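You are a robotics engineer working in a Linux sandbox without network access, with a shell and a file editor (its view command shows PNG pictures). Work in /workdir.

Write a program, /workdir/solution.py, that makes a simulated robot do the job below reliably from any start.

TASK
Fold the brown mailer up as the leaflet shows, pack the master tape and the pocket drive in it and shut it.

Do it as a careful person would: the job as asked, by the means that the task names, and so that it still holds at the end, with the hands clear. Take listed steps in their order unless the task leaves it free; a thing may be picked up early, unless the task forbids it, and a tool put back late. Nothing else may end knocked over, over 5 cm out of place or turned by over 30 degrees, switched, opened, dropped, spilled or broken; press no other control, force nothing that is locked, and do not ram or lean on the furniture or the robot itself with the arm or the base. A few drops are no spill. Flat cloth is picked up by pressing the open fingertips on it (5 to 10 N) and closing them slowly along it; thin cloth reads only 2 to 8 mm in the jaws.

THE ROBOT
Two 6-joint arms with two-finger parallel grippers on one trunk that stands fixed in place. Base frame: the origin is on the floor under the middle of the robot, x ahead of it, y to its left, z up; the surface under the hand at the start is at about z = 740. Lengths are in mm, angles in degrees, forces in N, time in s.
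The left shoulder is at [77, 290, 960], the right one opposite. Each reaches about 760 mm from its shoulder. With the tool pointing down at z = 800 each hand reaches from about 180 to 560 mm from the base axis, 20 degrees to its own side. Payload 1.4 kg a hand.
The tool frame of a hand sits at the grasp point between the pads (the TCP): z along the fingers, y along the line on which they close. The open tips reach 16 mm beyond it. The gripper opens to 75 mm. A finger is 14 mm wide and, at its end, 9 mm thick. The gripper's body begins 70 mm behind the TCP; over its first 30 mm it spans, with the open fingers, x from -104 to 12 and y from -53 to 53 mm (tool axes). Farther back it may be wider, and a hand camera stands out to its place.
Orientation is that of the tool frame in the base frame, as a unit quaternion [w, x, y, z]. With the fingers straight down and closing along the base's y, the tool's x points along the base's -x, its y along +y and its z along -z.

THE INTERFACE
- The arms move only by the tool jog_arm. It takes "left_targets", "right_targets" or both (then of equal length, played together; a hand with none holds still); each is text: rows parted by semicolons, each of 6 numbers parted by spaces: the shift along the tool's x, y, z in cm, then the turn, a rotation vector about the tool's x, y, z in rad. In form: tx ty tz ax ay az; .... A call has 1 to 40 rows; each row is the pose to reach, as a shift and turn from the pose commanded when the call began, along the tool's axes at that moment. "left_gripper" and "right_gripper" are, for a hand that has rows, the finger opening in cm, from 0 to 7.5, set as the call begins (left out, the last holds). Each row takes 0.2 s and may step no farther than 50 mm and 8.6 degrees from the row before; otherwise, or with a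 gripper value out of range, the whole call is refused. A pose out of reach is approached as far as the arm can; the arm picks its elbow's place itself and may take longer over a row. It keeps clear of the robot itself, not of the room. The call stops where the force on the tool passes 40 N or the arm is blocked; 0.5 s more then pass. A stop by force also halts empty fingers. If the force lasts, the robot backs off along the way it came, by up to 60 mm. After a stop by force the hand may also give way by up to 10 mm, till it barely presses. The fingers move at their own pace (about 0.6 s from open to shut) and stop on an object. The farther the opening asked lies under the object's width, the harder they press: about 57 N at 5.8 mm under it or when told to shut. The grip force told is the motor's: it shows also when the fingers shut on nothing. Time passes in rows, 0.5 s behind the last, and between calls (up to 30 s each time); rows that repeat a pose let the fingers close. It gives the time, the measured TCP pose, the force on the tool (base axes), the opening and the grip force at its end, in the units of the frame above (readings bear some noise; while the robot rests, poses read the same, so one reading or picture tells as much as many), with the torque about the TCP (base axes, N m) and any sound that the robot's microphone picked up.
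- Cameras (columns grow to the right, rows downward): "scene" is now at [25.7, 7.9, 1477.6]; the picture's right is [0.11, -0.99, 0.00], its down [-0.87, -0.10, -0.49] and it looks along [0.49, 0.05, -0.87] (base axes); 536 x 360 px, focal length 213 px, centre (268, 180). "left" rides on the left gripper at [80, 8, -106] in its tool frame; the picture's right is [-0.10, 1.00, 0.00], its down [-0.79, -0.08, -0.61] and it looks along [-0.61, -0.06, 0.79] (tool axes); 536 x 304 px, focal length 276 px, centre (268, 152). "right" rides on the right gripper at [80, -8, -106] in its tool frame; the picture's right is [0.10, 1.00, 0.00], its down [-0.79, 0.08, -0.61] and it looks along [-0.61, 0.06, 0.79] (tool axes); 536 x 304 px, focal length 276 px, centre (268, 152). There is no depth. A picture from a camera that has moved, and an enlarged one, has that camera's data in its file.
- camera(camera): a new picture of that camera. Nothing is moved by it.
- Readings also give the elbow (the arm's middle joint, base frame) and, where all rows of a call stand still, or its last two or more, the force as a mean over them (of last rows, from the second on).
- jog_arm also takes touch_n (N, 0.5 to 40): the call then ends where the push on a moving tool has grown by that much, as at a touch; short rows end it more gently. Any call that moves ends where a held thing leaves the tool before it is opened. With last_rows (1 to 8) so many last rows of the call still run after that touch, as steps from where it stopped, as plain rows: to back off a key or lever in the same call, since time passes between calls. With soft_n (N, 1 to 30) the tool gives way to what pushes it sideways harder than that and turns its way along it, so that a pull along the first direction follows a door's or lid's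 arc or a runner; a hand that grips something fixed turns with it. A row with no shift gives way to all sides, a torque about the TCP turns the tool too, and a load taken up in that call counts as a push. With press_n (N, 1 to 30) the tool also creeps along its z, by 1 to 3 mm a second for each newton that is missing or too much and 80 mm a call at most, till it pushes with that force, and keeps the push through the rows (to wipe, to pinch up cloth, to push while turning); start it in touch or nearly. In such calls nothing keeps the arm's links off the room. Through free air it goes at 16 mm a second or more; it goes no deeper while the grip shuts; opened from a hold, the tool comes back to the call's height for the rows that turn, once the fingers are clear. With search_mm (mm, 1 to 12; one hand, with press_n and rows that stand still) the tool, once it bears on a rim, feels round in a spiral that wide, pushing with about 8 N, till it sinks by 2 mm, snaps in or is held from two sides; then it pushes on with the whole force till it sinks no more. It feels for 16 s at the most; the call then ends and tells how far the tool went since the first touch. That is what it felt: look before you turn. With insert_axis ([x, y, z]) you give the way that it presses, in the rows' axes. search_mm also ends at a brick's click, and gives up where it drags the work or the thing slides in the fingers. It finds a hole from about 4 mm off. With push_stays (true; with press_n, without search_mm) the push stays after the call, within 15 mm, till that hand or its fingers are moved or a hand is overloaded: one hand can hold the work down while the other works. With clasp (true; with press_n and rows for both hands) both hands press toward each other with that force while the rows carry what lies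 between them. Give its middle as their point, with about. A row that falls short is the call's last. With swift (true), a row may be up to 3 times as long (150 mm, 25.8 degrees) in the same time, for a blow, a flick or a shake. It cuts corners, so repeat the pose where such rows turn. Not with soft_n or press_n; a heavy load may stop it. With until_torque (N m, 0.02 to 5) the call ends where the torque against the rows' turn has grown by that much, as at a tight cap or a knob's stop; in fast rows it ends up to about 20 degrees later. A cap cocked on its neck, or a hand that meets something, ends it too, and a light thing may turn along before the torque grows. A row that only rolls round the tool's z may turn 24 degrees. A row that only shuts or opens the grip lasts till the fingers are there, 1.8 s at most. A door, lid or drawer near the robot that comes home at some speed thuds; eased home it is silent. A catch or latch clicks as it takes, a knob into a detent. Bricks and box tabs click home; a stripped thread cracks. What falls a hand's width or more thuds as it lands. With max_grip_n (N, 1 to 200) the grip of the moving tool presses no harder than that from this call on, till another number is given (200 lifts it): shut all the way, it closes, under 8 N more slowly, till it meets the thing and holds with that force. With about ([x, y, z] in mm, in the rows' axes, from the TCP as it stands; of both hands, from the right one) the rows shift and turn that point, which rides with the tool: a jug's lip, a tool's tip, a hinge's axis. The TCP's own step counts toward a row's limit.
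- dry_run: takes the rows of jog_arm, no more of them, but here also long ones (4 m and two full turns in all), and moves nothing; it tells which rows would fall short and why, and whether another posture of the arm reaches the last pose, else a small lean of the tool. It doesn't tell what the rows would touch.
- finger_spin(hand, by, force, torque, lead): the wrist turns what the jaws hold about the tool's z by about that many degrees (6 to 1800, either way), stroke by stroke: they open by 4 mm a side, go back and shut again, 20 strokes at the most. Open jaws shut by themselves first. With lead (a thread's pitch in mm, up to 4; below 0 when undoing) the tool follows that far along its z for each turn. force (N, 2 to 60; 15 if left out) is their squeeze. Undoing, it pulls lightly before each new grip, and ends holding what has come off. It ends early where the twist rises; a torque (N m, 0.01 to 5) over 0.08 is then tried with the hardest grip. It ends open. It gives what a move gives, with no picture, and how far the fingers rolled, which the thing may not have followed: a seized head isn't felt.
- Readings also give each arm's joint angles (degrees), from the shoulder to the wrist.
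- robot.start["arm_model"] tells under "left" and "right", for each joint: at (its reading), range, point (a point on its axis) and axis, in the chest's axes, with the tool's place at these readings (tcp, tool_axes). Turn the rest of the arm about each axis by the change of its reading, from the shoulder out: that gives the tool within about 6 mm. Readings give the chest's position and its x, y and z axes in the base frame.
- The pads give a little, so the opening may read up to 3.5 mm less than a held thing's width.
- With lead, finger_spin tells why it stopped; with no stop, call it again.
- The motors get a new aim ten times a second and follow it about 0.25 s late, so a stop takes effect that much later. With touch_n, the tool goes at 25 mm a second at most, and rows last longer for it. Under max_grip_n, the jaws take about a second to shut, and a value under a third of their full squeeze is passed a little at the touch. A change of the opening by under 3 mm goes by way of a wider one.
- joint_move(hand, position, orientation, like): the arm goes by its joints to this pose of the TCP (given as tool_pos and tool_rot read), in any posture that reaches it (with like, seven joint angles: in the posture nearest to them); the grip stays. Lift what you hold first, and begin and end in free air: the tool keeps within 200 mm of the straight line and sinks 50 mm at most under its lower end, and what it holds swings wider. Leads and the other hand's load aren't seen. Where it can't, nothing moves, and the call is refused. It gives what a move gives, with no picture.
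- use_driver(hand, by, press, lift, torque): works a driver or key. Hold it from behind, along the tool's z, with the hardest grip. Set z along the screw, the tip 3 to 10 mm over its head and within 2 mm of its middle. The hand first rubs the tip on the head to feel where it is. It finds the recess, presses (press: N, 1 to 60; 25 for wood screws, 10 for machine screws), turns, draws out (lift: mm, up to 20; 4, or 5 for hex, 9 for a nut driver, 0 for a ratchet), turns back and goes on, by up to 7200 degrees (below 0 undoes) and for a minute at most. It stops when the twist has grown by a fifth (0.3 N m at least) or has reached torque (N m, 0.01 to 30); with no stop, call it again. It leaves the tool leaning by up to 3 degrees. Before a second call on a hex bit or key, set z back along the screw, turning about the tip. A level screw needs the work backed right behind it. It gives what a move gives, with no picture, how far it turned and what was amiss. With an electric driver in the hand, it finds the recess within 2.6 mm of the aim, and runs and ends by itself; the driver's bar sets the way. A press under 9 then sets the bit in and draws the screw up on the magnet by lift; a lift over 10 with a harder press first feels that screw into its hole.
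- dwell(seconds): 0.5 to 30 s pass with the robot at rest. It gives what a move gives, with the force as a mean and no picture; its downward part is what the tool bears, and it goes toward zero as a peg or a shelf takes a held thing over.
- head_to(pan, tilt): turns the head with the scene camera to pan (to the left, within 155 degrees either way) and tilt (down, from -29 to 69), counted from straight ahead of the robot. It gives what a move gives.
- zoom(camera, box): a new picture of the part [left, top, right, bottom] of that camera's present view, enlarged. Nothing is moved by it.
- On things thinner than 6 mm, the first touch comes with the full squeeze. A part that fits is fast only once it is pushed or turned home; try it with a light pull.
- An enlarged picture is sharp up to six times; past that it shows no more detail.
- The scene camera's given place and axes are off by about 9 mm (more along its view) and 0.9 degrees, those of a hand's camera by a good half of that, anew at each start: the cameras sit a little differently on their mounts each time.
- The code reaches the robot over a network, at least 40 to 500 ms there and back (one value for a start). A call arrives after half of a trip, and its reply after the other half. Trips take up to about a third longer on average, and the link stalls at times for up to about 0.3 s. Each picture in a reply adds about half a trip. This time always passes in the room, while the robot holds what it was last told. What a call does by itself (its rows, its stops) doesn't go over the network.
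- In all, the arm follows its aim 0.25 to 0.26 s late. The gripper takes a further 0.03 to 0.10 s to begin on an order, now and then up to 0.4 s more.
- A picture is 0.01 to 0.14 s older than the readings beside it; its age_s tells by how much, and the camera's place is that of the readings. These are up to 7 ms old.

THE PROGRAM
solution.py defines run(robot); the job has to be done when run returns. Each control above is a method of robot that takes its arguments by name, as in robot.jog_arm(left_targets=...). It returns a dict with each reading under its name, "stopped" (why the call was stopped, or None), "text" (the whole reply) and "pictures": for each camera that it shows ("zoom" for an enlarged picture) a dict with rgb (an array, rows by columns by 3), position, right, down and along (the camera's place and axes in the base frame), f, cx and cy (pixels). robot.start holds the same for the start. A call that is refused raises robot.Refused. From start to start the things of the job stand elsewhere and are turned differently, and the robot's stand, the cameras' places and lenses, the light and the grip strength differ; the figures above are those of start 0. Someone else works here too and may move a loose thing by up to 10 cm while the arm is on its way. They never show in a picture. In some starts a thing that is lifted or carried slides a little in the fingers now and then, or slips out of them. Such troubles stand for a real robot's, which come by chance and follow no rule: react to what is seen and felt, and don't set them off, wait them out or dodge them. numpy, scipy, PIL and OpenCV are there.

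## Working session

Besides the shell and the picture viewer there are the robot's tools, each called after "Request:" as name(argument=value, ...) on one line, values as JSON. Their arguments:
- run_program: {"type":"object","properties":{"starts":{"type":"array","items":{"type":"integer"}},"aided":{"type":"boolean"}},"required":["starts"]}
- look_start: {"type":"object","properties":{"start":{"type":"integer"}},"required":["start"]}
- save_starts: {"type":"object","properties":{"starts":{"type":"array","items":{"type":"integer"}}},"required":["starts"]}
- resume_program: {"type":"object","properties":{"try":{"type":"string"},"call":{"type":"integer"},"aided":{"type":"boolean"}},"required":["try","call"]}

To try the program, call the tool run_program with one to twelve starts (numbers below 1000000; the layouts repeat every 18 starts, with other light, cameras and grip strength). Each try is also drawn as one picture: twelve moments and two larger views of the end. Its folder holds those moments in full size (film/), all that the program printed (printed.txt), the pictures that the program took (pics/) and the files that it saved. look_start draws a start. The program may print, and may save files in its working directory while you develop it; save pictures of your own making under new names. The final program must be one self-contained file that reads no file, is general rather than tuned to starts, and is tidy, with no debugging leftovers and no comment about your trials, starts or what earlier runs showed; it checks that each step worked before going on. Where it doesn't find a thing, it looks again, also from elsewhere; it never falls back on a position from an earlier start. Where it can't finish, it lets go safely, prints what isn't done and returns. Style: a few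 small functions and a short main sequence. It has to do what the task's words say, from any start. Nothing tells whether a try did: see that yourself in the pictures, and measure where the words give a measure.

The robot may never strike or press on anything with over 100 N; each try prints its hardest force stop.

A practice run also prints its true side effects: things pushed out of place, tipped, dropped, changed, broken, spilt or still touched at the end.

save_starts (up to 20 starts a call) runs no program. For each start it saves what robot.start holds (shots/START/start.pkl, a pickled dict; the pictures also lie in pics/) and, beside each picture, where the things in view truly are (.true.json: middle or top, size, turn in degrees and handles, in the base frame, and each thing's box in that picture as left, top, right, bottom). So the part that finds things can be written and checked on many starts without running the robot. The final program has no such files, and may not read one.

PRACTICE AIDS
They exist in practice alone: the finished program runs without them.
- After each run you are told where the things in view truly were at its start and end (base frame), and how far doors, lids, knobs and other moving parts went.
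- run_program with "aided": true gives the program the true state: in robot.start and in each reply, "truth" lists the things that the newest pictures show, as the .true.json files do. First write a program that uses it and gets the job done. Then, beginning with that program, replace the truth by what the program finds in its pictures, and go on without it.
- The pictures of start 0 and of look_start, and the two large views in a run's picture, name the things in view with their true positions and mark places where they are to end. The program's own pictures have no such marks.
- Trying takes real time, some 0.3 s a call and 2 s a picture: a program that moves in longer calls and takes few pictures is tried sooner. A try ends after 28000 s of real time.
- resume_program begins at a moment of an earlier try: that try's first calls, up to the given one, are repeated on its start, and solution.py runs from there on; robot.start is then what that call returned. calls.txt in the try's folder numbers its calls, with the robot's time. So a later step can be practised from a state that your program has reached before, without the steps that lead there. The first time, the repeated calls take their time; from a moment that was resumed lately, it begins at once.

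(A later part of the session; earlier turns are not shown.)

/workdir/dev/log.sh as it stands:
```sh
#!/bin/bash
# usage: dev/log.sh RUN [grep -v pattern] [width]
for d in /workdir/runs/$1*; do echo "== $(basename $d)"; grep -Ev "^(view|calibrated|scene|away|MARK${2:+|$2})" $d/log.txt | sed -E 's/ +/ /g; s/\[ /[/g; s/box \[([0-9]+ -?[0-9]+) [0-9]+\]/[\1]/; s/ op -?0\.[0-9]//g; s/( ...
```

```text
truly, at the end (base frame, mm): brown mailer middle [403.0, 8.0, 741.0], turned -98.0 degrees; brown mailer inside top [407.0, 7.0, 743.0], turned -98.0 degrees; pocket drive middle [404.0, 3.0, 768.0], turned -97.0 degrees; brown mailer left wall top middle [415.0, 87.0, 803.0], turned to 79.7 degrees (shut 90.0, open 0.0); brown mailer left front ear middle [386.0, 91.0, 771.0], turned to 89.5 degrees (shut 90.0, open 0.0); brown mailer right wall top middle [392.0, -72.0, 803.0], turned to 80.1 degrees (shut 90.0, open 0.0); brown mailer left outer wall middle [415.0, 90.0, 772.0], turned to 89.6 degrees (shut 90.0, open 0.0); brown mailer left inner wall middle [414.0, 83.0, 774.0], turned to 99.5 degrees (shut 90.0, open 0.0); brown mailer left lid wing middle [414.0, 75.0, 778.0], turned to 99.7 degrees (shut 90.0, open 0.0); brown mailer right outer wall middle [391.0, -75.0, 772.0], turned to 89.6 degrees (shut 90.0, open 0.0); brown mailer right front ear middle [363.0, -67.0, 771.0], turned to 89.5 degrees (shut 90.0, open 0.0); brown mailer right inner wall middle [392.0, -68.0, 774.0], turned to 99.1 degrees (shut 90.0, open 0.0); brown mailer left back ear middle [443.0, 83.0, 770.0], turned to 89.5 degrees (shut 90.0, open 0.0); brown mailer right lid wing middle [395.0, -61.0, 778.0], turned to 97.9 degrees (shut 90.0, open 0.0); brown mailer right back ear middle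 [420.0, -76.0, 770.0], turned to 89.5 degrees (shut 90.0, open 0.0); brown mailer front wall middle [352.0, 15.0, 772.0], turned to 89.3 degrees (shut 90.0, open 0.0)
truly, parts that move: brown mailer right inner wall turns from 90 (shut) to 0 (open) degrees: -0 at the start, -0.1 to 111.7 on the way, 99.1 at the end; brown mailer right wall top turns from 90 (shut) to 0 (open) degrees: -0 at the start, -0 to 97.2 on the way, 80.1 at the end; brown mailer right outer wall turns from 90 (shut) to 0 (open) degrees: -0 at the start, -0.1 to 90.4 on the way, 89.6 at the end; brown mailer right front ear turns from 90 (shut) to 0 (open) degrees: -0 at the start, -17.1 to 170.4 on the way, 89.5 at the end; brown mailer right back ear turns from 90 (shut) to 0 (open) degrees: -0 at the start, -1.7 to 144.2 on the way, 89.5 at the end; brown mailer right lid wing turns from 90 (shut) to 0 (open) degrees: -0 at the start, -1.2 to 166.8 on the way, 97.9 at the end; brown mailer left front ear turns from 90 (shut) to 0 (open) degrees: 0 at the start, -17.1 to 169.1 on the way, 89.5 at the end; brown mailer left inner wall turns from 90 (shut) to 0 (open) degrees: -0 at the start, -0 to 112.7 on the way, 99.5 at the end

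start 10: the program ran to its end; ended at 868 s after 360 calls; force stops 0; side effects: none; picture: runs/050_start10/film.png
truly, at the start (base frame, mm): brown mailer middle [430.0, 68.0, 742.0], turned -70.0 degrees; master tape middle [344.0, -147.0, 748.0], turned 101.0 degrees; brown mailer inside top [434.0, 69.0, 743.0], turned -70.0 degrees; pocket drive middle [567.0, -172.0, 748.0], turned -165.0 degrees; brown mailer right front ear middle [389.0, -56.0, 742.0], turned to -0.0 degrees (shut 90.0, open 0.0); green synth lead middle [378.0, 462.0, 743.0]; brown mailer front wall middle [353.0, 40.0, 742.0], turned to -0.0 degrees (shut 90.0, open 0.0); red synth lead middle [378.0, 551.0, 743.0]; brown mailer right wall top middle [480.0, -71.0, 742.0], turned to -0.0 degrees (shut 90.0, open 0.0); brown mailer right outer wall middle [469.0, -40.0, 742.0], turned to -0.0 degrees (shut 90.0, open 0.0); brown mailer right inner wall middle [491.0, -102.0, 742.0], turned to -0.0 degrees (shut 90.0, open 0.0); green plug middle [473.0, 441.0, 746.0], turned -90.0 degrees; green plug middle [473.0, 483.0, 746.0], turned -90.0 degrees; red plug middle [473.0, 530.0, 746.0], turned -90.0 degrees; brown mailer left inner wall middle [369.0, 238.0, 742.0], turned to -0.0 degrees (shut 90.0, open 0.0); red plug middle [473.0, 572.0, 746.0], turned -90.0 degrees
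truly, at the end (base frame, mm): brown mailer middle [387.0, 17.0, 741.0], turned -93.0 degrees; brown mailer inside top [391.0, 17.0, 743.0], turned -93.0 degrees; brown mailer left wall top middle [392.0, 97.0, 803.0], turned to 77.7 degrees (shut 90.0, open 0.0); brown mailer left front ear middle [362.0, 98.0, 771.0], turned to 89.5 degrees (shut 90.0, open 0.0); brown mailer left outer wall middle [392.0, 100.0, 772.0], turned to 89.7 degrees (shut 90.0, open 0.0); brown mailer left inner wall middle [391.0, 93.0, 774.0], turned to 101.4 degrees (shut 90.0, open 0.0); brown mailer left lid wing middle [392.0, 85.0, 778.0], turned to 98.9 degrees (shut 90.0, open 0.0); brown mailer right wall top middle [383.0, -63.0, 803.0], turned to 80.1 degrees (shut 90.0, open 0.0); brown mailer left back ear middle [420.0, 95.0, 770.0], turned to 89.5 degrees (shut 90.0, open 0.0); brown mailer right outer wall middle [382.0, -67.0, 772.0], turned to 89.6 degrees (shut 90.0, open 0.0); green synth lead middle [378.0, 462.0, 743.0]; brown mailer right inner wall middle [383.0, -59.0, 774.0], turned to 99.1 degrees (shut 90.0, open 0.0); brown mailer right lid wing middle [385.0, -52.0, 778.0], turned to 98.1 degrees (shut 90.0, open 0.0); brown mailer right back ear middle [411.0, -65.0, 770.0], turned to 89.5 degrees (shut 90.0, open 0.0); brown mailer lid middle [387.0, 17.0, 800.0], turned to 91.5 degrees (shut 90.0, open 0.0); green plug middle [473.0, 441.0, 746.0], turned -90.0 degrees
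truly, parts that move: brown mailer right front ear turns from 90 (shut) to 0 (open) degrees: -0 at the start, -19.2 to 169.4 on the way, 89.5 at the end; brown mailer front wall turns from 90 (shut) to 0 (open) degrees: -0 at the start, -0 to 145.2 on the way, 89.3 at the end; brown mailer right wall top turns from 90 (shut) to 0 (open) degrees: -0 at the start, -0.4 to 97.3 on the way, 80.1 at the end; brown mailer right outer wall turns from 90 (shut) to 0 (open) degrees: -0 at the start, -0.1 to 90.4 on the way, 89.6 at the end; brown mailer right inner wall turns from 90 (shut) to 0 (open) degrees: -0 at the start, -0.1 to 112.6 on the way, 99.1 at the end; brown mailer left inner wall turns from 90 (shut) to 0 (open) degrees: -0 at the start, -0 to 111.5 on the way, 101.4 at the end; brown mailer left wall top turns from 90 (shut) to 0 (open) degrees: -0 at the start, -0 to 90.7 on the way, 77.7 at the end; brown mailer left outer wall turns from 90 (shut) to 0 (open) degrees: -0 at the start, -0 to 90.4 on the way, 89.7 at the end

start 11: the program ran to its end; ended at 842 s after 379 calls; force stops 0; side effects: none; picture: runs/050_start11/film.png
truly, at the start (base frame, mm): brown mailer middle [358.0, 9.0, 742.0], turned -103.0 degrees; master tape middle [479.0, -209.0, 748.0], turned -95.0 degrees; brown mailer inside top [362.0, 8.0, 743.0], turned -103.0 degrees; pocket drive middle [378.0, -212.0, 750.0], turned 63.0 degrees; brown mailer left front ear middle [301.0, 126.0, 742.0], turned to -0.0 degrees (shut 90.0, open 0.0); brown mailer left outer wall middle [383.0, 120.0, 742.0], turned to -0.0 degrees (shut 90.0, open 0.0); brown mailer front wall middle [278.0, 27.0, 742.0], turned to -0.0 degrees (shut 90.0, open 0.0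); brown mailer left wall top middle [390.0, 153.0, 742.0], turned to -0.0 degrees (shut 90.0, open 0.0); brown mailer right inner wall middle [319.0, -168.0, 742.0], turned to -0.0 degrees (shut 90.0, open 0.0); brown mailer left inner wall middle [397.0, 185.0, 742.0], turned to -0.0 degrees (shut 90.0, open 0.0); brown mailer right wall top middle [326.0, -135.0, 742.0], turned to -0.0 degrees (shut 90.0, open 0.0); brown mailer left back ear middle [459.0, 92.0, 741.0], turned to 0.0 degrees (shut 90.0, open 0.0); brown mailer right outer wall middle [333.0, -102.0, 742.0], turned to 0.0 degrees (shut 90.0, open 0.0); brown mailer back wall middle [438.0, -9.0, 741.0], turned to 0.0 degrees (shut 90.0, open 0.0); brown mailer right back ear middle [414.0, -109.0, 741.0], turned to 0.0 degrees (shut 90.0, open 0.0); brown mailer right front ear middle [257.0, -74.0, 742.0], turned to -0.0 degrees (shut 90.0, open 0.0)
truly, at the end (base frame, mm): brown mailer middle [391.0, 14.0, 741.0], turned -95.0 degrees; brown mailer left wall top middle [397.0, 94.0, 803.0], turned to 81.2 degrees (shut 90.0, open 0.0); brown mailer left front ear middle [368.0, 97.0, 771.0], turned to 89.6 degrees (shut 90.0, open 0.0); brown mailer right wall top middle [384.0, -65.0, 803.0], turned to 80.8 degrees (shut 90.0, open 0.0); brown mailer left outer wall middle [398.0, 98.0, 772.0], turned to 89.6 degrees (shut 90.0, open 0.0); brown mailer left inner wall middle [397.0, 91.0, 774.0], turned to 98.0 degrees (shut 90.0, open 0.0); brown mailer left lid wing middle [398.0, 83.0, 778.0], turned to 99.2 degrees (shut 90.0, open 0.0); brown mailer right front ear middle [355.0, -63.0, 771.0], turned to 89.6 degrees (shut 90.0, open 0.0); brown mailer right outer wall middle [384.0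, -69.0, 772.0], turned to 89.6 degrees (shut 90.0, open 0.0); brown mailer left back ear middle [426.0, 92.0, 770.0], turned to 89.5 degrees (shut 90.0, open 0.0); brown mailer right inner wall middle [384.0, -62.0, 774.0], turned to 98.4 degrees (shut 90.0, open 0.0); brown mailer right lid wing middle [387.0, -54.0, 778.0], turned to 97.6 degrees (shut 90.0, open 0.0); green synth lead middle [378.0, 462.0, 743.0]; brown mailer right back ear middle [412.0, -68.0, 770.0], turned to 89.5 degrees (shut 90.0, open 0.0); green plug middle [473.0, 441.0, 746.0], turned -90.0 degrees; brown mailer lid middle [391.0, 14.0, 800.0], turned to 91.6 degrees (shut 90.0, open 0.0)
truly, parts that move: brown mailer left front ear turns from 90 (shut) to 0 (open) degrees: -0 at the start, -21.5 to 169.4 on the way, 89.6 at the end; brown mailer left outer wall turns from 90 (shut) to 0 (open) degrees: -0 at the start, -0.1 to 90.4 on the way, 89.6 at the end; brown mailer front wall turns from 90 (shut) to 0 (open) degrees: -0 at the start, -0 to 146.1 on the way, 89.4 at the end; brown mailer left wall top turns from 90 (shut) to 0 (open) degrees: -0 at the start, -0 to 97.6 on the way, 81.2 at the end; brown mailer right inner wall turns from 90 (shut) to 0 (open) degrees: -0 at the start, -0.2 to 112.4 on the way, 98.4 at the end; brown mailer left inner wall turns from 90 (shut) to 0 (open) degrees: -0 at the start, -0 to 111.2 on the way, 98 at the end; brown mailer right wall top turns from 90 (shut) to 0 (open) degrees: -0 at the start, -0.2 to 98 on the way, 80.8 at the end; brown mailer left back ear turns from 90 (shut) to 0 (open) degrees: 0 at the start, 0 to 146.9 on the way, 89.5 at the end

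start 13: the program ran to its end; ended at 808 s after 358 calls; force stops 0; side effects: none; picture: runs/050_start13/film.png
truly, at the start (base frame, mm): brown mailer middle [320.0, -25.0, 741.0], turned -101.0 degrees; master tape middle [331.0, -332.0, 748.0], turned -162.0 degrees; brown mailer inside top [324.0, -26.0, 743.0], turned -101.0 degrees; pocket drive middle [508.0, -202.0, 750.0], turned 137.0 degrees; brown mailer front wall middle [240.0, -10.0, 741.0], turned to 0.0 degrees (shut 90.0, open 0.0); brown mailer left front ear middle [260.0, 91.0, 741.0], turned to -0.0 degrees (shut 90.0, open 0.0); brown mailer left outer wall middle [341.0, 87.0, 741.0], turned to -0.0 degrees (shut 90.0, open 0.0); brown mailer right front ear middle [222.0, -110.0, 741.0], turned to -0.0 degrees (shut 90.0, open 0.0); brown mailer left wall top middle [348.0, 120.0, 741.0], turned to 0.0 degrees (shut 90.0, open 0.0); brown mailer back wall middle [401.0, -40.0, 742.0], turned to 0.0 degrees (shut 90.0, open 0.0); brown mailer right outer wall middle [299.0, -137.0, 741.0], turned to -0.0 degrees (shut 90.0, open 0.0); brown mailer left back ear middle [418.0, 61.0, 741.0], turned to 0.0 degrees (shut 90.0, open 0.0); brown mailer right inner wall middle [286.0, -202.0, 741.0], turned to -0.0 degrees (shut 90.0, open 0.0); brown mailer left inner wall middle [354.0, 153.0, 741.0], turned to 0.0 degrees (shut 90.0, open 0.0); brown mailer right wall top middle [292.0, -170.0, 741.0], turned to -0.0 degrees (shut 90.0, open 0.0); brown mailer right back ear middle [380.0, -141.0, 742.0], turned to -0.0 degrees (shut 90.0, open 0.0)
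truly, at the end (base frame, mm): brown mailer middle [383.0, 18.0, 741.0], turned -93.0 degrees; brown mailer inside top [387.0, 18.0, 743.0], turned -93.0 degrees; pocket drive middle [384.0, 18.0, 768.0], turned -92.0 degrees; brown mailer left wall top middle [388.0, 98.0, 803.0], turned to 78.5 degrees (shut 90.0, open 0.0); brown mailer left front ear middle [359.0, 99.0, 771.0], turned to 89.5 degrees (shut 90.0, open 0.0); brown mailer left outer wall middle [388.0, 101.0, 772.0], turned to 89.7 degrees (shut 90.0, open 0.0); brown mailer left inner wall middle [388.0, 94.0, 774.0], turned to 100.7 degrees (shut 90.0, open 0.0); brown mailer right wall top middle [379.0, -62.0, 803.0], turned to 80.0 degrees (shut 90.0, open 0.0); brown mailer left lid wing middle [389.0, 86.0, 778.0], turned to 100.3 degrees (shut 90.0, open 0.0); brown mailer left back ear middle [416.0, 96.0, 770.0], turned to 89.5 degrees (shut 90.0, open 0.0); brown mailer right front ear middle [350.0, -61.0, 771.0], turned to 89.5 degrees (shut 90.0, open 0.0); green synth lead middle [328.0, 462.0, 743.0]; brown mailer right outer wall middle [379.0, -66.0, 772.0], turned to 89.6 degrees (shut 90.0, open 0.0); brown mailer right inner wall middle [379.0, -58.0, 774.0], turned to 99.2 degrees (shut 90.0, open 0.0); green plug middle [423.0, 441.0, 746.0], turned -90.0 degrees; brown mailer right lid wing middle [381.0, -51.0, 778.0], turned to 98.9 degrees (shut 90.0, open 0.0)
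truly, parts that move: brown mailer front wall turns from 90 (shut) to 0 (open) degrees: 0 at the start, 0 to 145.1 on the way, 89.2 at the end; brown mailer left front ear turns from 90 (shut) to 0 (open) degrees: -0 at the start, -18.9 to 170.7 on the way, 89.5 at the end; brown mailer left outer wall turns from 90 (shut) to 0 (open) degrees: -0 at the start, -0.1 to 90.8 on the way, 89.7 at the end; brown mailer right front ear turns from 90 (shut) to 0 (open) degrees: -0 at the start, -18.9 to 168.9 on the way, 89.5 at the end; brown mailer left wall top turns from 90 (shut) to 0 (open) degrees: 0 at the start, -0.1 to 90.9 on the way, 78.5 at the end; brown mailer back wall turns from 90 (shut) to 0 (open) degrees: 0 at the start, 0 to 91.3 on the way, 91.2 at the end; brown mailer right outer wall turns from 90 (shut) to 0 (open) degrees: -0 at the start, -0.1 to 90.4 on the way, 89.6 at the end; brown mailer left back ear turns from 90 (shut) to 0 (open) degrees: 0 at the start, -1.8 to 147.6 on the way, 89.5 at the end

start 14: the program ran to its end; ended at 795 s after 371 calls; force stops 1, the hardest at 40 N; side effects: none; picture: runs/050_start14/film.png
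truly, at the start (base frame, mm): brown mailer middle [364.0, 100.0, 742.0], turned 28.0 degrees; master tape middle [298.0, -122.0, 748.0], turned 127.0 degrees; brown mailer inside top [362.0, 104.0, 743.0], turned 28.0 degrees; pocket drive middle [498.0, -187.0, 748.0], turned 101.0 degrees; brown mailer back wall middle [326.0, 173.0, 742.0], turned to -0.1 degrees (shut 90.0, open 0.0); brown mailer left back ear middle [235.0, 124.0, 742.0], turned to -0.0 degrees (shut 90.0, open 0.0); brown mailer left outer wall middle [262.0, 48.0, 742.0], turned to -0.0 degrees (shut 90.0, open 0.0); brown mailer left front ear middle [310.0, -18.0, 742.0], turned to -0.0 degrees (shut 90.0, open 0.0); brown mailer lid middle [288.0, 244.0, 742.0], turned to -0.0 degrees (shut 90.0, open 0.0); brown mailer left wall top middle [232.0, 32.0, 742.0], turned to -0.0 degrees (shut 90.0, open 0.0); brown mailer left lid wing middle [205.0, 201.0, 742.0], turned to -0.0 degrees (shut 90.0, open 0.0); brown mailer front wall middle [401.0, 28.0, 742.0], turned to -0.0 degrees (shut 90.0, open 0.0); brown mailer right back ear middle [417.0, 219.0, 742.0], turned to -0.0 degrees (shut 90.0, open 0.0); brown mailer left inner wall middle [203.0, 17.0, 742.0], turned to -0.0 degrees (shut 90.0, open 0.0); brown mailer right outer wall middle [465.0, 153.0, 742.0], turned to -0.0 degrees (shut 90.0, open 0.0); brown mailer right lid wing middle [372.0, 288.0, 742.0], turned to -0.0 degrees (shut 90.0, open 0.0)
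truly, at the end (base frame, mm): brown mailer middle [395.0, 23.0, 741.0], turned -90.0 degrees; master tape middle [409.0, -354.0, 748.0], turned 116.0 degrees; brown mailer inside top [399.0, 23.0, 743.0], turned -90.0 degrees; pocket drive middle [480.0, -251.0, 748.0], turned 100.0 degrees; brown mailer left lid wing middle [455.0, 117.0, 852.0], turned to -3.1 degrees (shut 90.0, open 0.0); brown mailer left wall top middle [395.0, 103.0, 803.0], turned to 79.0 degrees (shut 90.0, open 0.0); brown mailer left front ear middle [365.0, 103.0, 771.0], turned to 89.4 degrees (shut 90.0, open 0.0); brown mailer left outer wall middle [395.0, 106.0, 772.0], turned to 89.6 degrees (shut 90.0, open 0.0); brown mailer left inner wall middle [395.0, 99.0, 774.0], turned to 100.2 degrees (shut 90.0, open 0.0); brown mailer right lid wing middle [454.0, -72.0, 852.0], turned to 0.1 degrees (shut 90.0, open 0.0); brown mailer left back ear middle [426.0, 103.0, 772.0], turned to 89.4 degrees (shut 90.0, open 0.0); brown mailer right wall top middle [395.0, -58.0, 803.0], turned to 79.8 degrees (shut 90.0, open 0.0); brown mailer right outer wall middle [395.0, -61.0, 772.0], turned to 89.6 degrees (shut 90.0, open 0.0); brown mailer tuck flap middle [459.0, 23.0, 929.0], turned to 0.8 degrees (shut 90.0, open 0.0); brown mailer right inner wall middle [395.0, -54.0, 774.0], turned to 99.5 degrees (shut 90.0, open 0.0); brown mailer right back ear middle [426.0, -57.0, 772.0], turned to 89.4 degrees (shut 90.0, open 0.0)
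truly, parts that move: brown mailer back wall turns from 90 (shut) to 0 (open) degrees: -0.1 at the start, -0.1 to 91.3 on the way, 85.7 at the end; brown mailer left back ear turns from 90 (shut) to 0 (open) degrees: -0 at the start, -0 to 146.5 on the way, 89.4 at the end; brown mailer left outer wall turns from 90 (shut) to 0 (open) degrees: -0 at the start, -0 to 90.4 on the way, 89.6 at the end; brown mailer left front ear turns from 90 (shut) to 0 (open) degrees: -0 at the start, -16.5 to 169.4 on the way, 89.4 at the end; brown mailer lid turns from 90 (shut) to 0 (open) degrees: -0 at the start, -2 to 9.7 on the way, 0.8 at the end; brown mailer left wall top turns from 90 (shut) to 0 (open) degrees: -0 at the start, -0.1 to 96.1 on the way, 79 at the end; brown mailer left lid wing turns from 90 (shut) to 0 (open) degrees: -0 at the start, -26.8 to 48.1 on the way, -3.1 at the end; brown mailer front wall turns from 90 (shut) to 0 (open) degrees: -0 at the start, -0 to 144.1 on the way, 88.7 at the end

start 17: the program ran to its end; ended at 794 s after 346 calls; force stops 0; side effects: none; picture: runs/050_start17/film.png
truly, at the start (base frame, mm): brown mailer middle [397.0, 154.0, 741.0], turned -116.0 degrees; master tape middle [545.0, -265.0, 748.0], turned -12.0 degrees; brown mailer inside top [400.0, 152.0, 743.0], turned -116.0 degrees; pocket drive middle [508.0, -141.0, 748.0], turned -53.0 degrees; brown mailer front wall middle [324.0, 190.0, 741.0], turned to 0.0 degrees (shut 90.0, open 0.0); brown mailer right front ear middle [279.0, 98.0, 741.0], turned to -0.0 degrees (shut 90.0, open 0.0); brown mailer right outer wall middle [346.0, 52.0, 741.0], turned to -0.0 degrees (shut 90.0, open 0.0); brown mailer left front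 ear middle [370.0, 282.0, 741.0], turned to -0.0 degrees (shut 90.0, open 0.0); brown mailer back wall middle [470.0, 118.0, 741.0], turned to -0.0 degrees (shut 90.0, open 0.0); brown mailer left outer wall middle [447.0, 256.0, 741.0], turned to -0.0 degrees (shut 90.0, open 0.0); brown mailer right wall top middle [331.0, 22.0, 741.0], turned to -0.0 degrees (shut 90.0, open 0.0); brown mailer right back ear middle [424.0, 27.0, 741.0], turned to 0.0 degrees (shut 90.0, open 0.0); brown mailer left wall top middle [462.0, 287.0, 741.0], turned to -0.0 degrees (shut 90.0, open 0.0); brown mailer left back ear middle [514.0, 210.0, 741.0], turned to 0.0 degrees (shut 90.0, open 0.0); brown mailer right inner wall middle [317.0, -8.0, 741.0], turned to -0.0 degrees (shut 90.0, open 0.0); brown mailer left inner wall middle [477.0, 316.0, 741.0], turned to -0.0 degrees (shut 90.0, open 0.0)
truly, at the end (base frame, mm): brown mailer middle [314.0, 56.0, 741.0], turned -101.0 degrees; master tape middle [547.0, -270.0, 748.0], turned -9.0 degrees; brown mailer inside top [318.0, 55.0, 743.0], turned -101.0 degrees; pocket drive middle [390.0, -345.0, 748.0], turned -53.0 degrees; brown mailer left lid wing middle [400.0, 136.0, 841.0], turned to 6.4 degrees (shut 90.0, open 0.0); brown mailer left inner wall middle [347.0, 234.0, 742.0], turned to -0.1 degrees (shut 90.0, open 0.0); brown mailer left wall top middle [341.0, 201.0, 742.0], turned to 0.1 degrees (shut 90.0, open 0.0); brown mailer left front ear middle [297.0, 138.0, 772.0], turned to 96.6 degrees (shut 90.0, open 0.0); brown mailer left outer wall middle [335.0, 168.0, 742.0], turned to 0.0 degrees (shut 90.0, open 0.0); brown mailer left back ear middle [376.0, 129.0, 778.0], turned to 81.2 degrees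 (shut 90.0, open 0.0); brown mailer tuck flap middle [368.0, 46.0, 916.0], turned to -0.8 degrees (shut 90.0, open 0.0); brown mailer right lid wing middle [368.0, -50.0, 842.0], turned to 0.1 degrees (shut 90.0, open 0.0); brown mailer right inner wall middle [281.0, -122.0, 742.0], turned to 0.0 degrees (shut 90.0, open 0.0); brown mailer lid middle [385.0, 43.0, 842.0], turned to 45.7 degrees (shut 90.0, open 0.0); brown mailer right wall top middle [287.0, -89.0, 742.0], turned to -0.1 degrees (shut 90.0, open 0.0); brown mailer front wall middle [261.0, 66.0, 772.0], turned to 85.0 degrees (shut 90.0, open 0.0)
truly, parts that move: brown mailer front wall turns from 90 (shut) to 0 (open) degrees: 0 at the start, 0 to 144.5 on the way, 85 at the end; brown mailer right front ear turns from 90 (shut) to 0 (open) degrees: -0 at the start, -17.6 to 169.9 on the way, 96.5 at the end; brown mailer right outer wall turns from 90 (shut) to 0 (open) degrees: -0 at the start, -0.1 to 0.6 on the way, 0.4 at the end; brown mailer left front ear turns from 90 (shut) to 0 (open) degrees: -0 at the start, -17.6 to 170.1 on the way, 96.6 at the end; brown mailer back wall turns from 90 (shut) to 0 (open) degrees: -0 at the start, -0 to 66.4 on the way, 57.5 at the end; brown mailer left outer wall turns from 90 (shut) to 0 (open) degrees: -0 at the start, -0 to 0.8 on the way, 0 at the end; brown mailer right wall top turns from 90 (shut) to 0 (open) degrees: -0 at the start, -0.1 to 1.1 on the way, -0.1 at the end; brown mailer right back ear turns from 90 (shut) to 0 (open) degrees: 0 at the start, -0.1 to 144.1 on the way, 83.4 at the end

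start 3: the program ran to its end; ended at 884 s after 372 calls; force stops 1, the hardest at 40 N; side effects: none; picture: runs/050_start3/film.png
truly, at the start (base frame, mm): brown mailer middle [311.0, 96.0, 742.0], turned 54.0 degrees; master tape middle [423.0, -137.0, 748.0], turned -99.0 degrees; brown mailer inside top [308.0, 98.0, 743.0], turned 54.0 degrees; pocket drive middle [607.0, 62.0, 748.0], turned -12.0 degrees; brown mailer right back ear middle [306.0, 226.0, 742.0], turned to -0.0 degrees (shut 90.0, open 0.0); brown mailer right outer wall middle [378.0, 187.0, 742.0], turned to -0.0 degrees (shut 90.0, open 0.0); brown mailer right wall top middle [398.0, 215.0, 742.0], turned to -0.0 degrees (shut 90.0, open 0.0); brown mailer right inner wall middle [418.0, 241.0, 742.0], turned to -0.0 degrees (shut 90.0, open 0.0); brown mailer right lid wing middle [236.0, 268.0, 742.0], turned to -0.0 degrees (shut 90.0, open 0.0); brown mailer back wall middle [245.0, 144.0, 742.0], turned to -0.1 degrees (shut 90.0, open 0.0); brown mailer right front ear middle [436.0, 131.0, 742.0], turned to 0.0 degrees (shut 90.0, open 0.0); brown mailer lid middle [180.0, 192.0, 742.0], turned to -0.0 degrees (shut 90.0, open 0.0); brown mailer front wall middle [377.0, 47.0, 742.0], turned to -0.0 degrees (shut 90.0, open 0.0); mailer leaflet middle [460.0, 471.0, 873.0], turned -42.0 degrees; brown mailer left back ear middle [185.0, 60.0, 742.0], turned to -0.0 degrees (shut 90.0, open 0.0); brown mailer left outer wall middle [243.0, 4.0, 742.0], turned to -0.0 degrees (shut 90.0, open 0.0)
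truly, at the end (base frame, mm): brown mailer middle [396.0, 20.0, 741.0], turned -92.0 degrees; master tape middle [393.0, -190.0, 748.0], turned -84.0 degrees; brown mailer inside top [400.0, 20.0, 743.0], turned -92.0 degrees; pocket drive middle [510.0, -236.0, 748.0], turned -8.0 degrees; mailer leaflet middle [465.0, 424.0, 873.0], turned -25.0 degrees; brown mailer left lid wing middle [461.0, 112.0, 852.0], turned to -3.0 degrees (shut 90.0, open 0.0); brown mailer left wall top middle [398.0, 100.0, 803.0], turned to 79.4 degrees (shut 90.0, open 0.0); brown mailer left outer wall middle [398.0, 104.0, 772.0], turned to 89.6 degrees (shut 90.0, open 0.0); brown mailer right lid wing middle [454.0, -76.0, 852.0], turned to 0.1 degrees (shut 90.0, open 0.0); brown mailer left inner wall middle [398.0, 97.0, 774.0], turned to 99.8 degrees (shut 90.0, open 0.0); brown mailer right wall top middle [393.0, -60.0, 803.0], turned to 79.6 degrees (shut 90.0, open 0.0); brown mailer left back ear middle [430.0, 99.0, 773.0], turned to 89.4 degrees (shut 90.0, open 0.0); brown mailer right outer wall middle [393.0, -63.0, 772.0], turned to 89.6 degrees (shut 90.0, open 0.0); brown mailer right inner wall middle [393.0, -56.0, 774.0], turned to 99.6 degrees (shut 90.0, open 0.0); brown mailer tuck flap middle [463.0, 18.0, 928.0], turned to -0.3 degrees (shut 90.0, open 0.0); brown mailer right back ear middle [425.0, -61.0, 773.0], turned to 89.4 degrees (shut 90.0, open 0.0)
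truly, parts that move: brown mailer right back ear turns from 90 (shut) to 0 (open) degrees: -0 at the start, -1.1 to 144.7 on the way, 89.4 at the end; brown mailer right outer wall turns from 90 (shut) to 0 (open) degrees: -0 at the start, -0.1 to 90.4 on the way, 89.6 at the end; brown mailer right wall top turns from 90 (shut) to 0 (open) degrees: -0 at the start, -0.3 to 97.9 on the way, 79.6 at the end; brown mailer right inner wall turns from 90 (shut) to 0 (open) degrees: -0 at the start, -0 to 110.6 on the way, 99.6 at the end; brown mailer right lid wing turns from 90 (shut) to 0 (open) degrees: -0 at the start, -0.5 to 1.2 on the way, 0.1 at the end; brown mailer back wall turns from 90 (shut) to 0 (open) degrees: -0.1 at the start, -0.1 to 90.5 on the way, 84.7 at the end; brown mailer right front ear turns from 90 (shut) to 0 (open) degrees: 0 at the start, -20.7 to 170.1 on the way, 89.5 at the end; brown mailer lid turns from 90 (shut) to 0 (open) degrees: -0 at the start, -3.1 to 9 on the way, 0.6 at the end
```

```bash
cd /workdir; for s in 2 3 4 5 6 7 9 10 11 13 14 17; do echo "== $s: $(grep -E '^(FAILED|STOPPED|GAVE|DONE)' runs/050_start$s/log.txt | sed -E 's/ +/ /g' | cut -c1-110 | tr '\n' ';')"; grep -E '^end' runs/050_start$s/log.txt | sed -E 's/ +/ /g'; done
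```

```text
== 2: STOPPED stopped in row 3 (right hand): the held thing left the tool; the commanded pose is now the measured on;FAILED the master tape is not in the fingers #255 t=561 box [381 13 741] -92/0 R [327.5 -26.7 13.9] F [-0.1 -0;STOPPED stopped in row 7 (right hand): the held thing left the tool; the commanded pose is now the measured on;DONE;
end #382 t=834 box [389 8 741] -93/0 fw=89? bw=91? l=92? tf=88? llw=101 rlw=98
== 3: STOPPED stopped in row 12 (left hand): the force on the tool passed its limit at 40 N (the readings are from a;FAILED a move was stopped #62 t=177 box [392 13 742] 26/0 R [-12.4 -81.5 57.5] F [-0. -0. 0.] op 0.0 L [ 57.1 ;STOPPED stopped in row 12 (right hand): the arm was blocked; the commanded pose is now the measured one;FAILED a move was stopped #155 t=429 box [393 20 744] -93/1 R [169.7 68.5 80.7] F [ 0. -0. 0.] op 0.0 L [-43.7;GAVE UP Failed could not pack the master tape;
== 4: STOPPED stopped in row 11 (right hand): the arm was blocked (hand on something outside); the commanded pose is;FAILED a move was stopped #68 t=201 box [363 9 741] -49/0 R [ 31.2 -109.1 37.5] F [ 0. -0. 0.] op 0.0 L [ 0.1 ;FAILED the master tape is not in the fingers #279 t=675 box [387 16 741] -91/0 R [259. 104.1 9. ] F [ 0.1 -0.1;STOPPED stopped in row 1 (right hand): the held thing left the tool; the commanded pose is now the measured on;GAVE UP Failed could not shut the lid;
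== 5: STOPPED stopped in row 3 (right hand): the force on the tool passed its limit at 40 N (the readings are from a;FAILED a move was stopped #43 t=128 box [427 33 742] -124/0 R [251.9 -10. 20.8] F [-0. 0. -0.] op 0.0 L [-61.2;DONE;
end #399 t=1041 box [387 22 741] -96/0 fw=89? bw=91? l=92? tf=88? llw=100 rlw=98
== 6: FAILED the mailer is not to be made out #168 t=419 box [316 32 790] -90/57 R [290.7 -67.7 189.2] F [ 0.1 -0.1 ;FAILED the mailer is not to be made out #194 t=470 box [316 38 789] -90/58 R [292. -68.2 189.2] F [ 0.1 -0. 0.;FAILED the mailer is not to be made out #220 t=523 box [317 38 789] -90/58 R [292. -70.9 189.4] F [ 0.1 -0. 0.;FAILED the fingers missed the lid #243 t=583 box [377 19 741] -91/0 R [294.4 -66.8 189.5] F [ 0.1 -0.1 0.4] op;FAILED the mailer is not to be made out #256 t=602 box [312 36 790] -90/58 R [292.5 -65.7 189.4] F [ 0.1 -0. 0;GAVE UP Failed could not fold the right wall;
== 7: FAILED the fingers missed the pocket drive #48 t=132 box [436 99 742] 4/0 R [-156.5 -177.4 1.9] F [-0.4 -0.1 -;STOPPED stopped in row 1 (right hand): the held thing left the tool; the commanded pose is now the measured on;STOPPED stopped in row 2 (left hand): the held thing left the tool; the commanded pose is now the measured one;STOPPED stopped in row 3 (left hand): the held thing left the tool; the commanded pose is now the measured one;STOPPED stopped in row 2 (left hand): the held thing left the tool; the commanded pose is now the measured one;DONE;
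end #403 t=905 box [388 11 741] -99/0 fw=89? bw=91? l=92? tf=88? llw=99 rlw=100
== 9: STOPPED stopped in row 2 (left hand): the held thing left the tool; the commanded pose is now the measured one;DONE;
end #361 t=837 box [403 8 741] -98/0 fw=89? bw=91? l=92? tf=88? llw=100 rlw=98
== 10: STOPPED stopped in row 2 (left hand): the held thing left the tool; the commanded pose is now the measured one;DONE;
end #359 t=866 box [387 17 741] -93/0 fw=89? bw=91? l=92? tf=88? llw=99 rlw=98
== 11: STOPPED stopped in row 2 (left hand): the held thing left the tool; the commanded pose is now the measured one;STOPPED stopped in row 1 (right hand): the held thing left the tool; the commanded pose is now the measured on;STOPPED stopped in row 1 (left hand): the held thing left the tool; the commanded pose is now the measured one;STOPPED stopped in row 3 (right hand): the held thing left the tool; the commanded pose is now the measured on;DONE;
end #378 t=841 box [391 14 741] -95/0 fw=89? bw=91? l=92? tf=88? llw=99 rlw=98
== 13: STOPPED stopped in row 2 (right hand): the held thing left the tool; the commanded pose is now the measured on;STOPPED stopped in row 1 (left hand): the held thing left the tool; the commanded pose is now the measured one;STOPPED stopped in row 1 (left hand): the held thing left the tool; the commanded pose is now the measured one;DONE;
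end #357 t=807 box [383 18 741] -93/0 fw=89? bw=91? l=92? tf=88? llw=100 rlw=99?
== 14: FAILED the master tape is not in the fingers #273 t=606 box [395 23 741] -90/0 R [359. -73.6 17.9] F [ 3.4 -1.;STOPPED stopped in row 1 (right hand): the force on the tool passed its limit at 40 N (the readings are from a;FAILED a move was stopped #284 t=628 box [395 23 741] -90/0 R [371.7 -89.7 14.2] F [ 0. -0. 0.] op 0.0 L [-246;STOPPED stopped in row 4 (right hand): the arm was blocked; the commanded pose is now the measured one;FAILED the master tape is not in the fingers #300 t=656 box [395 23 741] -90/0 R [359. -43.6 17.2] F [ 3.4 -1.;FAILED the master tape is not in the fingers #313 t=682 box [395 23 741] -90/0 R [359. -32. 17.2] F [ 3.4 -1.4;FAILED the master tape is not in the fingers #326 t=708 box [395 23 741] -90/0 R [359.6 -14.5 17.4] F [ 3.9 -1;FAILED the master tape is not in the fingers #339 t=734 box [395 23 741] -90/0 R [359.6 -3.3 16.8] F [ 2.9 -1.;FAILED the master tape is not in the fingers #352 t=759 box [395 23 741] -90/0 R [358.9 4.7 16.8] F [ 3.8 -1.5;FAILED the master tape is not in the fingers #365 t=785 box [395 23 741] -90/0 R [360.1 4. 18.3] F [ 3.1 -1.2 ;GAVE UP Failed could not pack the master tape;
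== 17: FAILED the mailer is not to be made out #229 t=536 box [324 42 791] -88/58 R [295.2 -70.8 189.5] F [ 0.1 -0.1 ;FAILED the mailer is not to be made out #256 t=595 box [322 40 789] -88/59 R [294.8 -71.4 189.2] F [ 0.2 -0. 0;FAILED the mailer is not to be made out #283 t=655 box [322 41 789] -88/59 R [295.2 -73. 189.1] F [ 0.2 -0. 0.;FAILED the mailer is not to be made out #310 t=712 box [318 39 790] -88/58 R [294.6 -70.8 189.2] F [0.1 0.1 0.;FAILED the mailer is not to be made out #337 t=769 box [320 41 789] -88/59 R [293.9 -72.7 188.9] F [ 0.2 -0.1 ;GAVE UP Failed could not fold the right wall;
```

```bash
cd /workdir; for s in 2 3 4 5 7 9 10 11 13 14; do echo -n "$s: "; grep -E '^(deep|rock|stroke)|click' runs/050_start$s/log.txt | sed -E 's/^deep.*/\nD/; s/.*click.*/CLICK/; s/^rock ([0-9]+) ([0-9]+) .*[rl]wt=([0-9.]+).* op ([0-9.]+) g ([0-9.]+) lean (-?[0-9.]+).*/r\1,\2:\3(\5N,\4)/; s/^stroke.*[rl]wt=([0-9.]+).*/s:\1/' | tr '\n' ' ' | cut -c1-600; echo; done
```

```text
2:  D r20,0:70.4(28.2N,8.4) r20,4:73.7(33.7N,9.6) r20,9:79.2(20.5N,12.8) CLICK r20,13:80.5(21.6N,15.8)  D r20,0:68.2(36.0N,8.8) r20,4:70.1(39.9N,9.2) r20,9:75.5(20.6N,13.3) CLICK r20,13:80.1(23.7N,16.5) 

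3:  D r20,0:70.3(33.3N,8.6) r20,4:73.2(35.3N,9.1) CLICK r20,9:79.9(22.8N,12.2)  D r20,0:69.2(32.2N,8.5) r20,4:72.3(24.0N,9.7) CLICK r20,9:79.9(23.5N,13.4) 

4:  D r20,0:70.4(27.1N,8.8) r20,4:74.0(32.2N,9.7) CLICK r20,9:80.1(23.1N,12.8)  D r20,0:70.4(28.8N,8.8) r20,4:74.2(35.4N,9.7) CLICK r20,9:80.1(22.6N,13.0) 

5:  D r20,0:69.6(37.3N,8.3) r20,4:72.5(18.9N,9.4) CLICK r20,9:80.0(19.9N,12.7)  D r20,0:69.9(34.6N,9.0) r20,4:72.4(39.1N,9.2) CLICK r20,9:79.5(23.5N,12.8) 

7:  D r20,0:69.3(33.2N,8.3) r20,4:71.0(23.6N,9.8) CLICK r20,9:79.5(23.6N,13.2)  D r20,0:68.5(34.7N,8.5) r20,4:69.6(23.3N,10.1) r20,9:74.2(22.0N,13.0) r20,13:77.4(24.4N,16.9) r12,0:73.6(19.1N,9.0) r12,5:75.4(27.3N,10.3) r12,10:78.1(13.4N,15.5) r12,15:78.9(15.4N,19.3) r30,0:72.4(29.5N,8.7) r30,5:74.8(33.8N,10.2) r30,10:76.8(32.3N,14.5) CLICK r30,15:79.5(33.6N,18.1) 

9:  D r20,0:69.2(35.2N,8.5) r20,4:72.8(21.6N,10.3) CLICK r20,9:80.2(18.6N,13.3)  D r20,0:68.8(36.9N,8.7) r20,4:70.6(39.3N,9.0) r20,9:78.1(19.7N,12.6) CLICK r20,13:80.3(19.3N,16.0) 

10:  D r20,0:69.1(37.2N,8.7) r20,4:71.6(21.6N,9.8) CLICK r20,9:79.7(22.7N,13.6)  D r20,0:69.0(37.0N,8.7) r20,4:70.8(40.7N,9.1) r20,9:75.5(19.2N,12.7) CLICK r20,13:80.1(23.2N,16.0) 

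11:  D r20,0:69.9(37.3N,8.4) r20,4:72.1(22.3N,10.1) r20,9:76.3(20.5N,13.0) CLICK r20,13:80.6(20.6N,16.2)  D r20,0:72.3(29.2N,9.1) r20,4:73.9(34.0N,9.9) r20,9:79.2(22.4N,12.5) CLICK r20,13:80.3(23.5N,16.2) 

13:  D r20,0:69.1(35.6N,8.6) r20,4:70.4(21.1N,9.9) r20,9:75.4(20.5N,13.3) CLICK r20,13:80.4(21.3N,16.9)  D r20,0:70.0(16.4N,8.9) r20,4:72.7(19.4N,9.4) r20,9:75.9(19.8N,12.4) CLICK r20,13:80.0(23.9N,15.2) 

14:  D r20,0:70.5(28.8N,8.6) r20,4:72.2(31.0N,9.1) r20,9:77.8(23.3N,12.2) CLICK r20,13:80.3(22.8N,15.3)  D r20,0:69.0(34.1N,8.5) r20,4:70.8(24.0N,10.1) r20,9:76.3(24.0N,13.2) CLICK r20,13:80.8(23.3N,17.0) 
```

```bash
cd /workdir; dev/log.sh 050_start6 'saw' 230 | sed -n '1,64p'
```

```text
== 050_start6
look #34 fit 0.93 box [360 155 740] -126 err [3 2] -0 tilt 0 
slid master tape #40 t=105 [357 153] -126/0 R [440 257 14] F [1 0 -4]
look #43 fit 0.95 box [360 155 740] -126 err [3 2] -0 tilt 0 
dragged #49 t=130 [312 55] -92/0 R [117 67 -0] F [1 1 -3] L [-112 4 4] F [1 -2 -4]
look #52 fit 0.95 box [314 57 740] -92 err [2 2] -0 tilt 0 
dragged #55 t=145 [360 12] -52/0 R [132 12 2] F [0 1 -5] L [-107 76 4] F [0 -3 -5]
look #58 fit 0.96 box [362 13 740] -51 err [2 2] 0 tilt 0 
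touch #64 t=166 [360 11] -52/0 fw=-0 R [27 -119 -4] F [0 6 -2] L [3 23 5] F [-0 -3 -17]
lift #65 t=169 [360 11] -52/0 fw=44 R [28 -102 37] F [0 8 -1] L [3 24 5] F [-0 -3 -17]
look #69 fit 0.94 box [362 13 740] -51 err [2 2] 0 tilt 0 fw=15(17)
over #75 t=202 [360 11] -52/0 fw=145 l=0 llw=0 R [29 -9 29] F [-0 4 -9] L [-9 62 5] F [-0 -2 -14] LIMIT {'left': (4, [24, 67, 35, 88, 61, -29])}
rest #76 t=204 [360 11] -52/0 fw=85 l=0 llw=0 R [26 -88 77] F [0 -0 1] L [-9 62 5] F [-0 -2 -14]
look #79 fit 0.96 box [362 13 740] -51 err [2 2] 0 tilt 0 fw=83(85)
look #83 fit 0.95 box [362 13 740] -51 err [2 2] 0 tilt 0 fw=83(85)
touch #86 t=226 [360 11] -52/0 bw=0 L [-89 205 -1 ] F [1 -7 -3] R [-20 5 4] F [-0 2 -17] LIMIT {'left': (6, [20, 67, 35, 88, 62, -33])}
lift #87 t=229 [360 11] -52/0 bw=4 L [-83 117 109] F [0 -0 1] R [-20 6 4] F [-0 2 -17]
look #90 fit 0.96 box [362 14 740] -51 err [2 3] 0 tilt 0 fw=83(85) bw=6(4)
over #97 t=257 [352 7] -48/0 bw=4? l=64 llw=22 L [-92 -54 78] F [0 -0 -3] R [141 0 2 ] F [-0 -0 -17]
rest #98 t=260 [352 7] -48/0 bw=42 l=34 llw=14 L [-92 127 153] F [-0 -0 1] R [141 0 2 ] F [-0 -0 -17]
look #101 fit 0.80 box [355 7 740] -48 err [3 2] 0 tilt 0 fw=83(85) bw=43(42) llw=28(14)
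over #107 t=286 [352 5] -49/0 bw=42? l=50 llw=18 L [-95 -47 72] F [-0 -0 0] R [144 0 1] F [-0 -0 -17]
rest #108 t=289 [352 5] -49/0 bw=66 l=36 llw=14 L [-92 130 154] F [-0 -0 1] R [144 0 1] F [-0 -0 -17]
look #111 fit 0.77 box [355 7 740] -48 err [3 2] 0 tilt 0 fw=82(85) bw=94(65)
carried #117 t=308 [383 18] -90/0 L [-24 -50 36] F [-0 -0 0] op 2.1
look #123 fit 0.80 box [387 20 740] -90 err [4 2] -0 tilt 0 fw=84(85?) bw=86(62?) rfe=-5(-6) lfe=-5(-6)
grip #128 t=325 [379 16] -92/0 fw=91 L [-49 -54 35] F [-0 -0 -16] op 2.7
ear #131 t=338 [380 16] -92/0 rbe=139 fw=91 bw=55 R [57 37 22] F [-1 0 0] L [-50 -53 35] F [-0 -0 -16] op 2.7
rest #132 t=339 [380 16] -92/0 rbe=79 fw=91 bw=56 R [121 14 85] F [1 -0 1] L [-50 -53 36 ] F [-0 -0 -16] op 2.7
ear #135 t=353 [381 18] -91/0 rfe=170 fw=91 bw=56 R [50 -29 19] F [-2 -1 -2] L [-51 -52 35] F [-0 -0 -16 ] op 2.7
rest #136 t=354 [381 18] -91/0 rfe=97 fw=91 bw=56 R [122 -14 82 ] F [1 -0 1] L [-51 -52 35] F [-0 -0 -16 ] op 2.7
look #142 fit 0.77 box [385 19 740] -90 err [4 1] 0 tilt 0 fw=84(85?) bw=80(56?) rfe=97(97) rbe=76(79) lfe=-6(-6)
grip #147 t=372 [377 20] -90/0 fw=91 R [50 -50 36] F [-0 -1 -16] op 2.2
ear #150 t=384 [379 18] -91/0 lbe=136 fw=91 bw=56 L [-60 38 24] F [3 1 -1] R [50 -50 36] F [-0 -1 -16] op 2.2
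rest #151 t=386 [379 18] -91/0 lbe=77 fw=91 bw=56 L [-121 16 90] F [-0 -0 0] R [50 -50 36] F [-0 -1 -16] op 2.2
ear #154 t=399 [380 18] -91/0 lfe=170 fw=91 bw=56 L [-54 -31 16 ] F [2 -0 -2] R [50 -50 36] F [0 -1 -16] op 2.2
rest #155 t=401 [380 18] -91/0 lfe=97 fw=91 bw=56 L [-123 -15 82] F [-0 -0 1 ] R [50 -50 36] F [0 -1 -16] op 2.2
look #161 fit 0.77 box [384 19 740] -91 err [4 1 ] -0 tilt 0 fw=84(86?) bw=79(56?) rfe=97(97) rbe=78(79) lfe=95(97) lbe=76(77)
held #166 t=419 [316 32] -90/57 fw=85 bw=56 l=84 L [-76 28 49] F [-2 -0 -8] op 2.2
look #167 fit 0.36 box [379 41 740] -90 err [63 9] -0 tilt 57 fw=84(85) bw=102(56) rfe=97(97?) rbe=78(79) lfe=95(97) lbe=79(77)
look #168 fit 0.26 box [381 -75 740] -88 err [65 -107] 2 tilt 57 fw=86(85) bw=99(56) rfe=97(97?) rbe=78(79) lfe=96(97) lbe=76(77)
FAILED the mailer is not to be made out #168 t=419 [316 32] -90/57 R [290 -67 189] F [0 -0 0] op 45 L [-76 28 49] F [-2 -0 -8] op 2.2
look #174 fit 0.21 box [412 40 740] -97 err [103 -8] 3 tilt 0 fw=84(85) bw=69(56?) rfe=97(97?) rbe=78(79?) row=85(0?) rwt=34(-0.1) riw=34(0) lfe=94(97) lbe=77(77)
look #175 fit 0.75 box [312 51 740] -101 err [3 2] -0 tilt 0 fw=84(85) bw=56(56?) rfe=97(97?) rbe=77(79?) lfe=95(97) lbe=77(77)
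carried #181 t=454 [379 20] -91/0 L [-26 -54 36] F [-0 0 -0] op 2.3
look #187 fit 0.74 box [382 21 740] -91 err [3 1 ] 0 tilt 0 fw=85(86?) bw=88(57?) rfe=98(97) rbe=76(79?) lfe=94(97) lbe=76(77)
held #192 t=470 [316 38] -90/58 fw=85 bw=57 l=85 L [-78 27 51] F [-1 -0 -10] op 2.0
look #193 fit 0.29 box [380 26 740] -90 err [64 -12 ] -0 tilt 58 fw=84(85) bw=99(57) rfe=98(97?) rbe=76(79) lfe=94(97) lbe=76(77)
look #194 fit 0.27 box [382 -68 740] -87 err [66 -106] 2 tilt 58 fw=84(85) bw=98(57) rfe=98(97?) rbe=76(79) lfe=95(97) lbe=76(77)
FAILED the mailer is not to be made out #194 t=470 [316 38] -90/58 R [292 -68 189] F [0 -0 0] op 45 L [-78 27 51] F [-1 -0 -10] op 2.0
look #200 fit 0.14 box [407 41 740] -96 err [103 -6] 5 tilt 0 fw=86(85) bw=98(56?) rfe=98(97?) rbe=76(79?) row=10(0?) lfe=97(97) lbe=76(77)
look #201 fit 0.74 box [307 50 740] -102 err [3 2] -0 tilt 0 fw=84(85) bw=57(56?) rfe=97(97?) rbe=77(79?) lfe=95(97) lbe=78(77)
carried #207 t=507 [380 20] -91/1 L [-26 -53 37] F [0 0 -0] op 2.2
look #213 fit 0.73 box [384 21 740] -90 err [4 1] 0 tilt 0 fw=85(86?) bw=89(57?) rfe=98(96) rbe=75(78?) lfe=94(97) lbe=79(77)
held #218 t=523 [317 38] -90/58 fw=85 bw=58 l=85 L [-76 28 52] F [-1 -0 -10] op 2.1
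look #219 fit 0.29 box [381 26 740] -89 err [64 -11] 0 tilt 58 fw=84(85) bw=99(58) rfe=98(96?) rbe=75(78) lfe=94(97) lbe=78(77)
look #220 fit 0.27 box [383 -68 740] -87 err [66 -106] 2 tilt 58 fw=84(85) bw=99(58) rfe=98(96?) rbe=75(78) lfe=94(97) lbe=79(77)
FAILED the mailer is not to be made out #220 t=523 [317 38] -90/58 R [292 -70 189] F [0 -0 0] op 45 L [-76 28 52] F [-1 -0 -10] op 2.1
look #226 fit 0.13 box [405 34 740] -99 err [95 -22 ] 1 tilt 0 fw=84(85) bw=95(56?) rfe=95(96?) rbe=75(78?) row=6(0?) lfe=95(97) lbe=77(77)
look #227 fit 0.69 box [313 58 740] -100 err [3 2] 0 tilt 0 fw=83(85) bw=57(56?) rfe=96(96?) rbe=76(78?) row=22(0?) lfe=96(97) lbe=79(77)
carried #233 t=559 [380 20] -91/1 L [-28 -52 39 ] F [-0 0 -0] op 2.5
look #239 fit 0.65 box [383 22 740] -91 err [4 2] -0 tilt 0 fw=85(86?) bw=89(57?) rfe=96(96) rbe=75(78?) row=21(0) lfe=95(97) lbe=78(77)
look #240 fit 0.69 box [383 23 740] -91 err [4 3] -0 tilt 0 fw=85(86?) bw=56(57?) rfe=95(96) rbe=76(78?) row=20(0) lfe=96(97) lbe=80(77)
FAILED the fingers missed the lid #243 t=583 [377 19] -91/0 R [294 -66 189] F [0 -0 0] op 45 L [-57 103 74] F [0 0 -0] LIMIT {'left': (7, [2, 54, 33, 88, 32, -54])}
```

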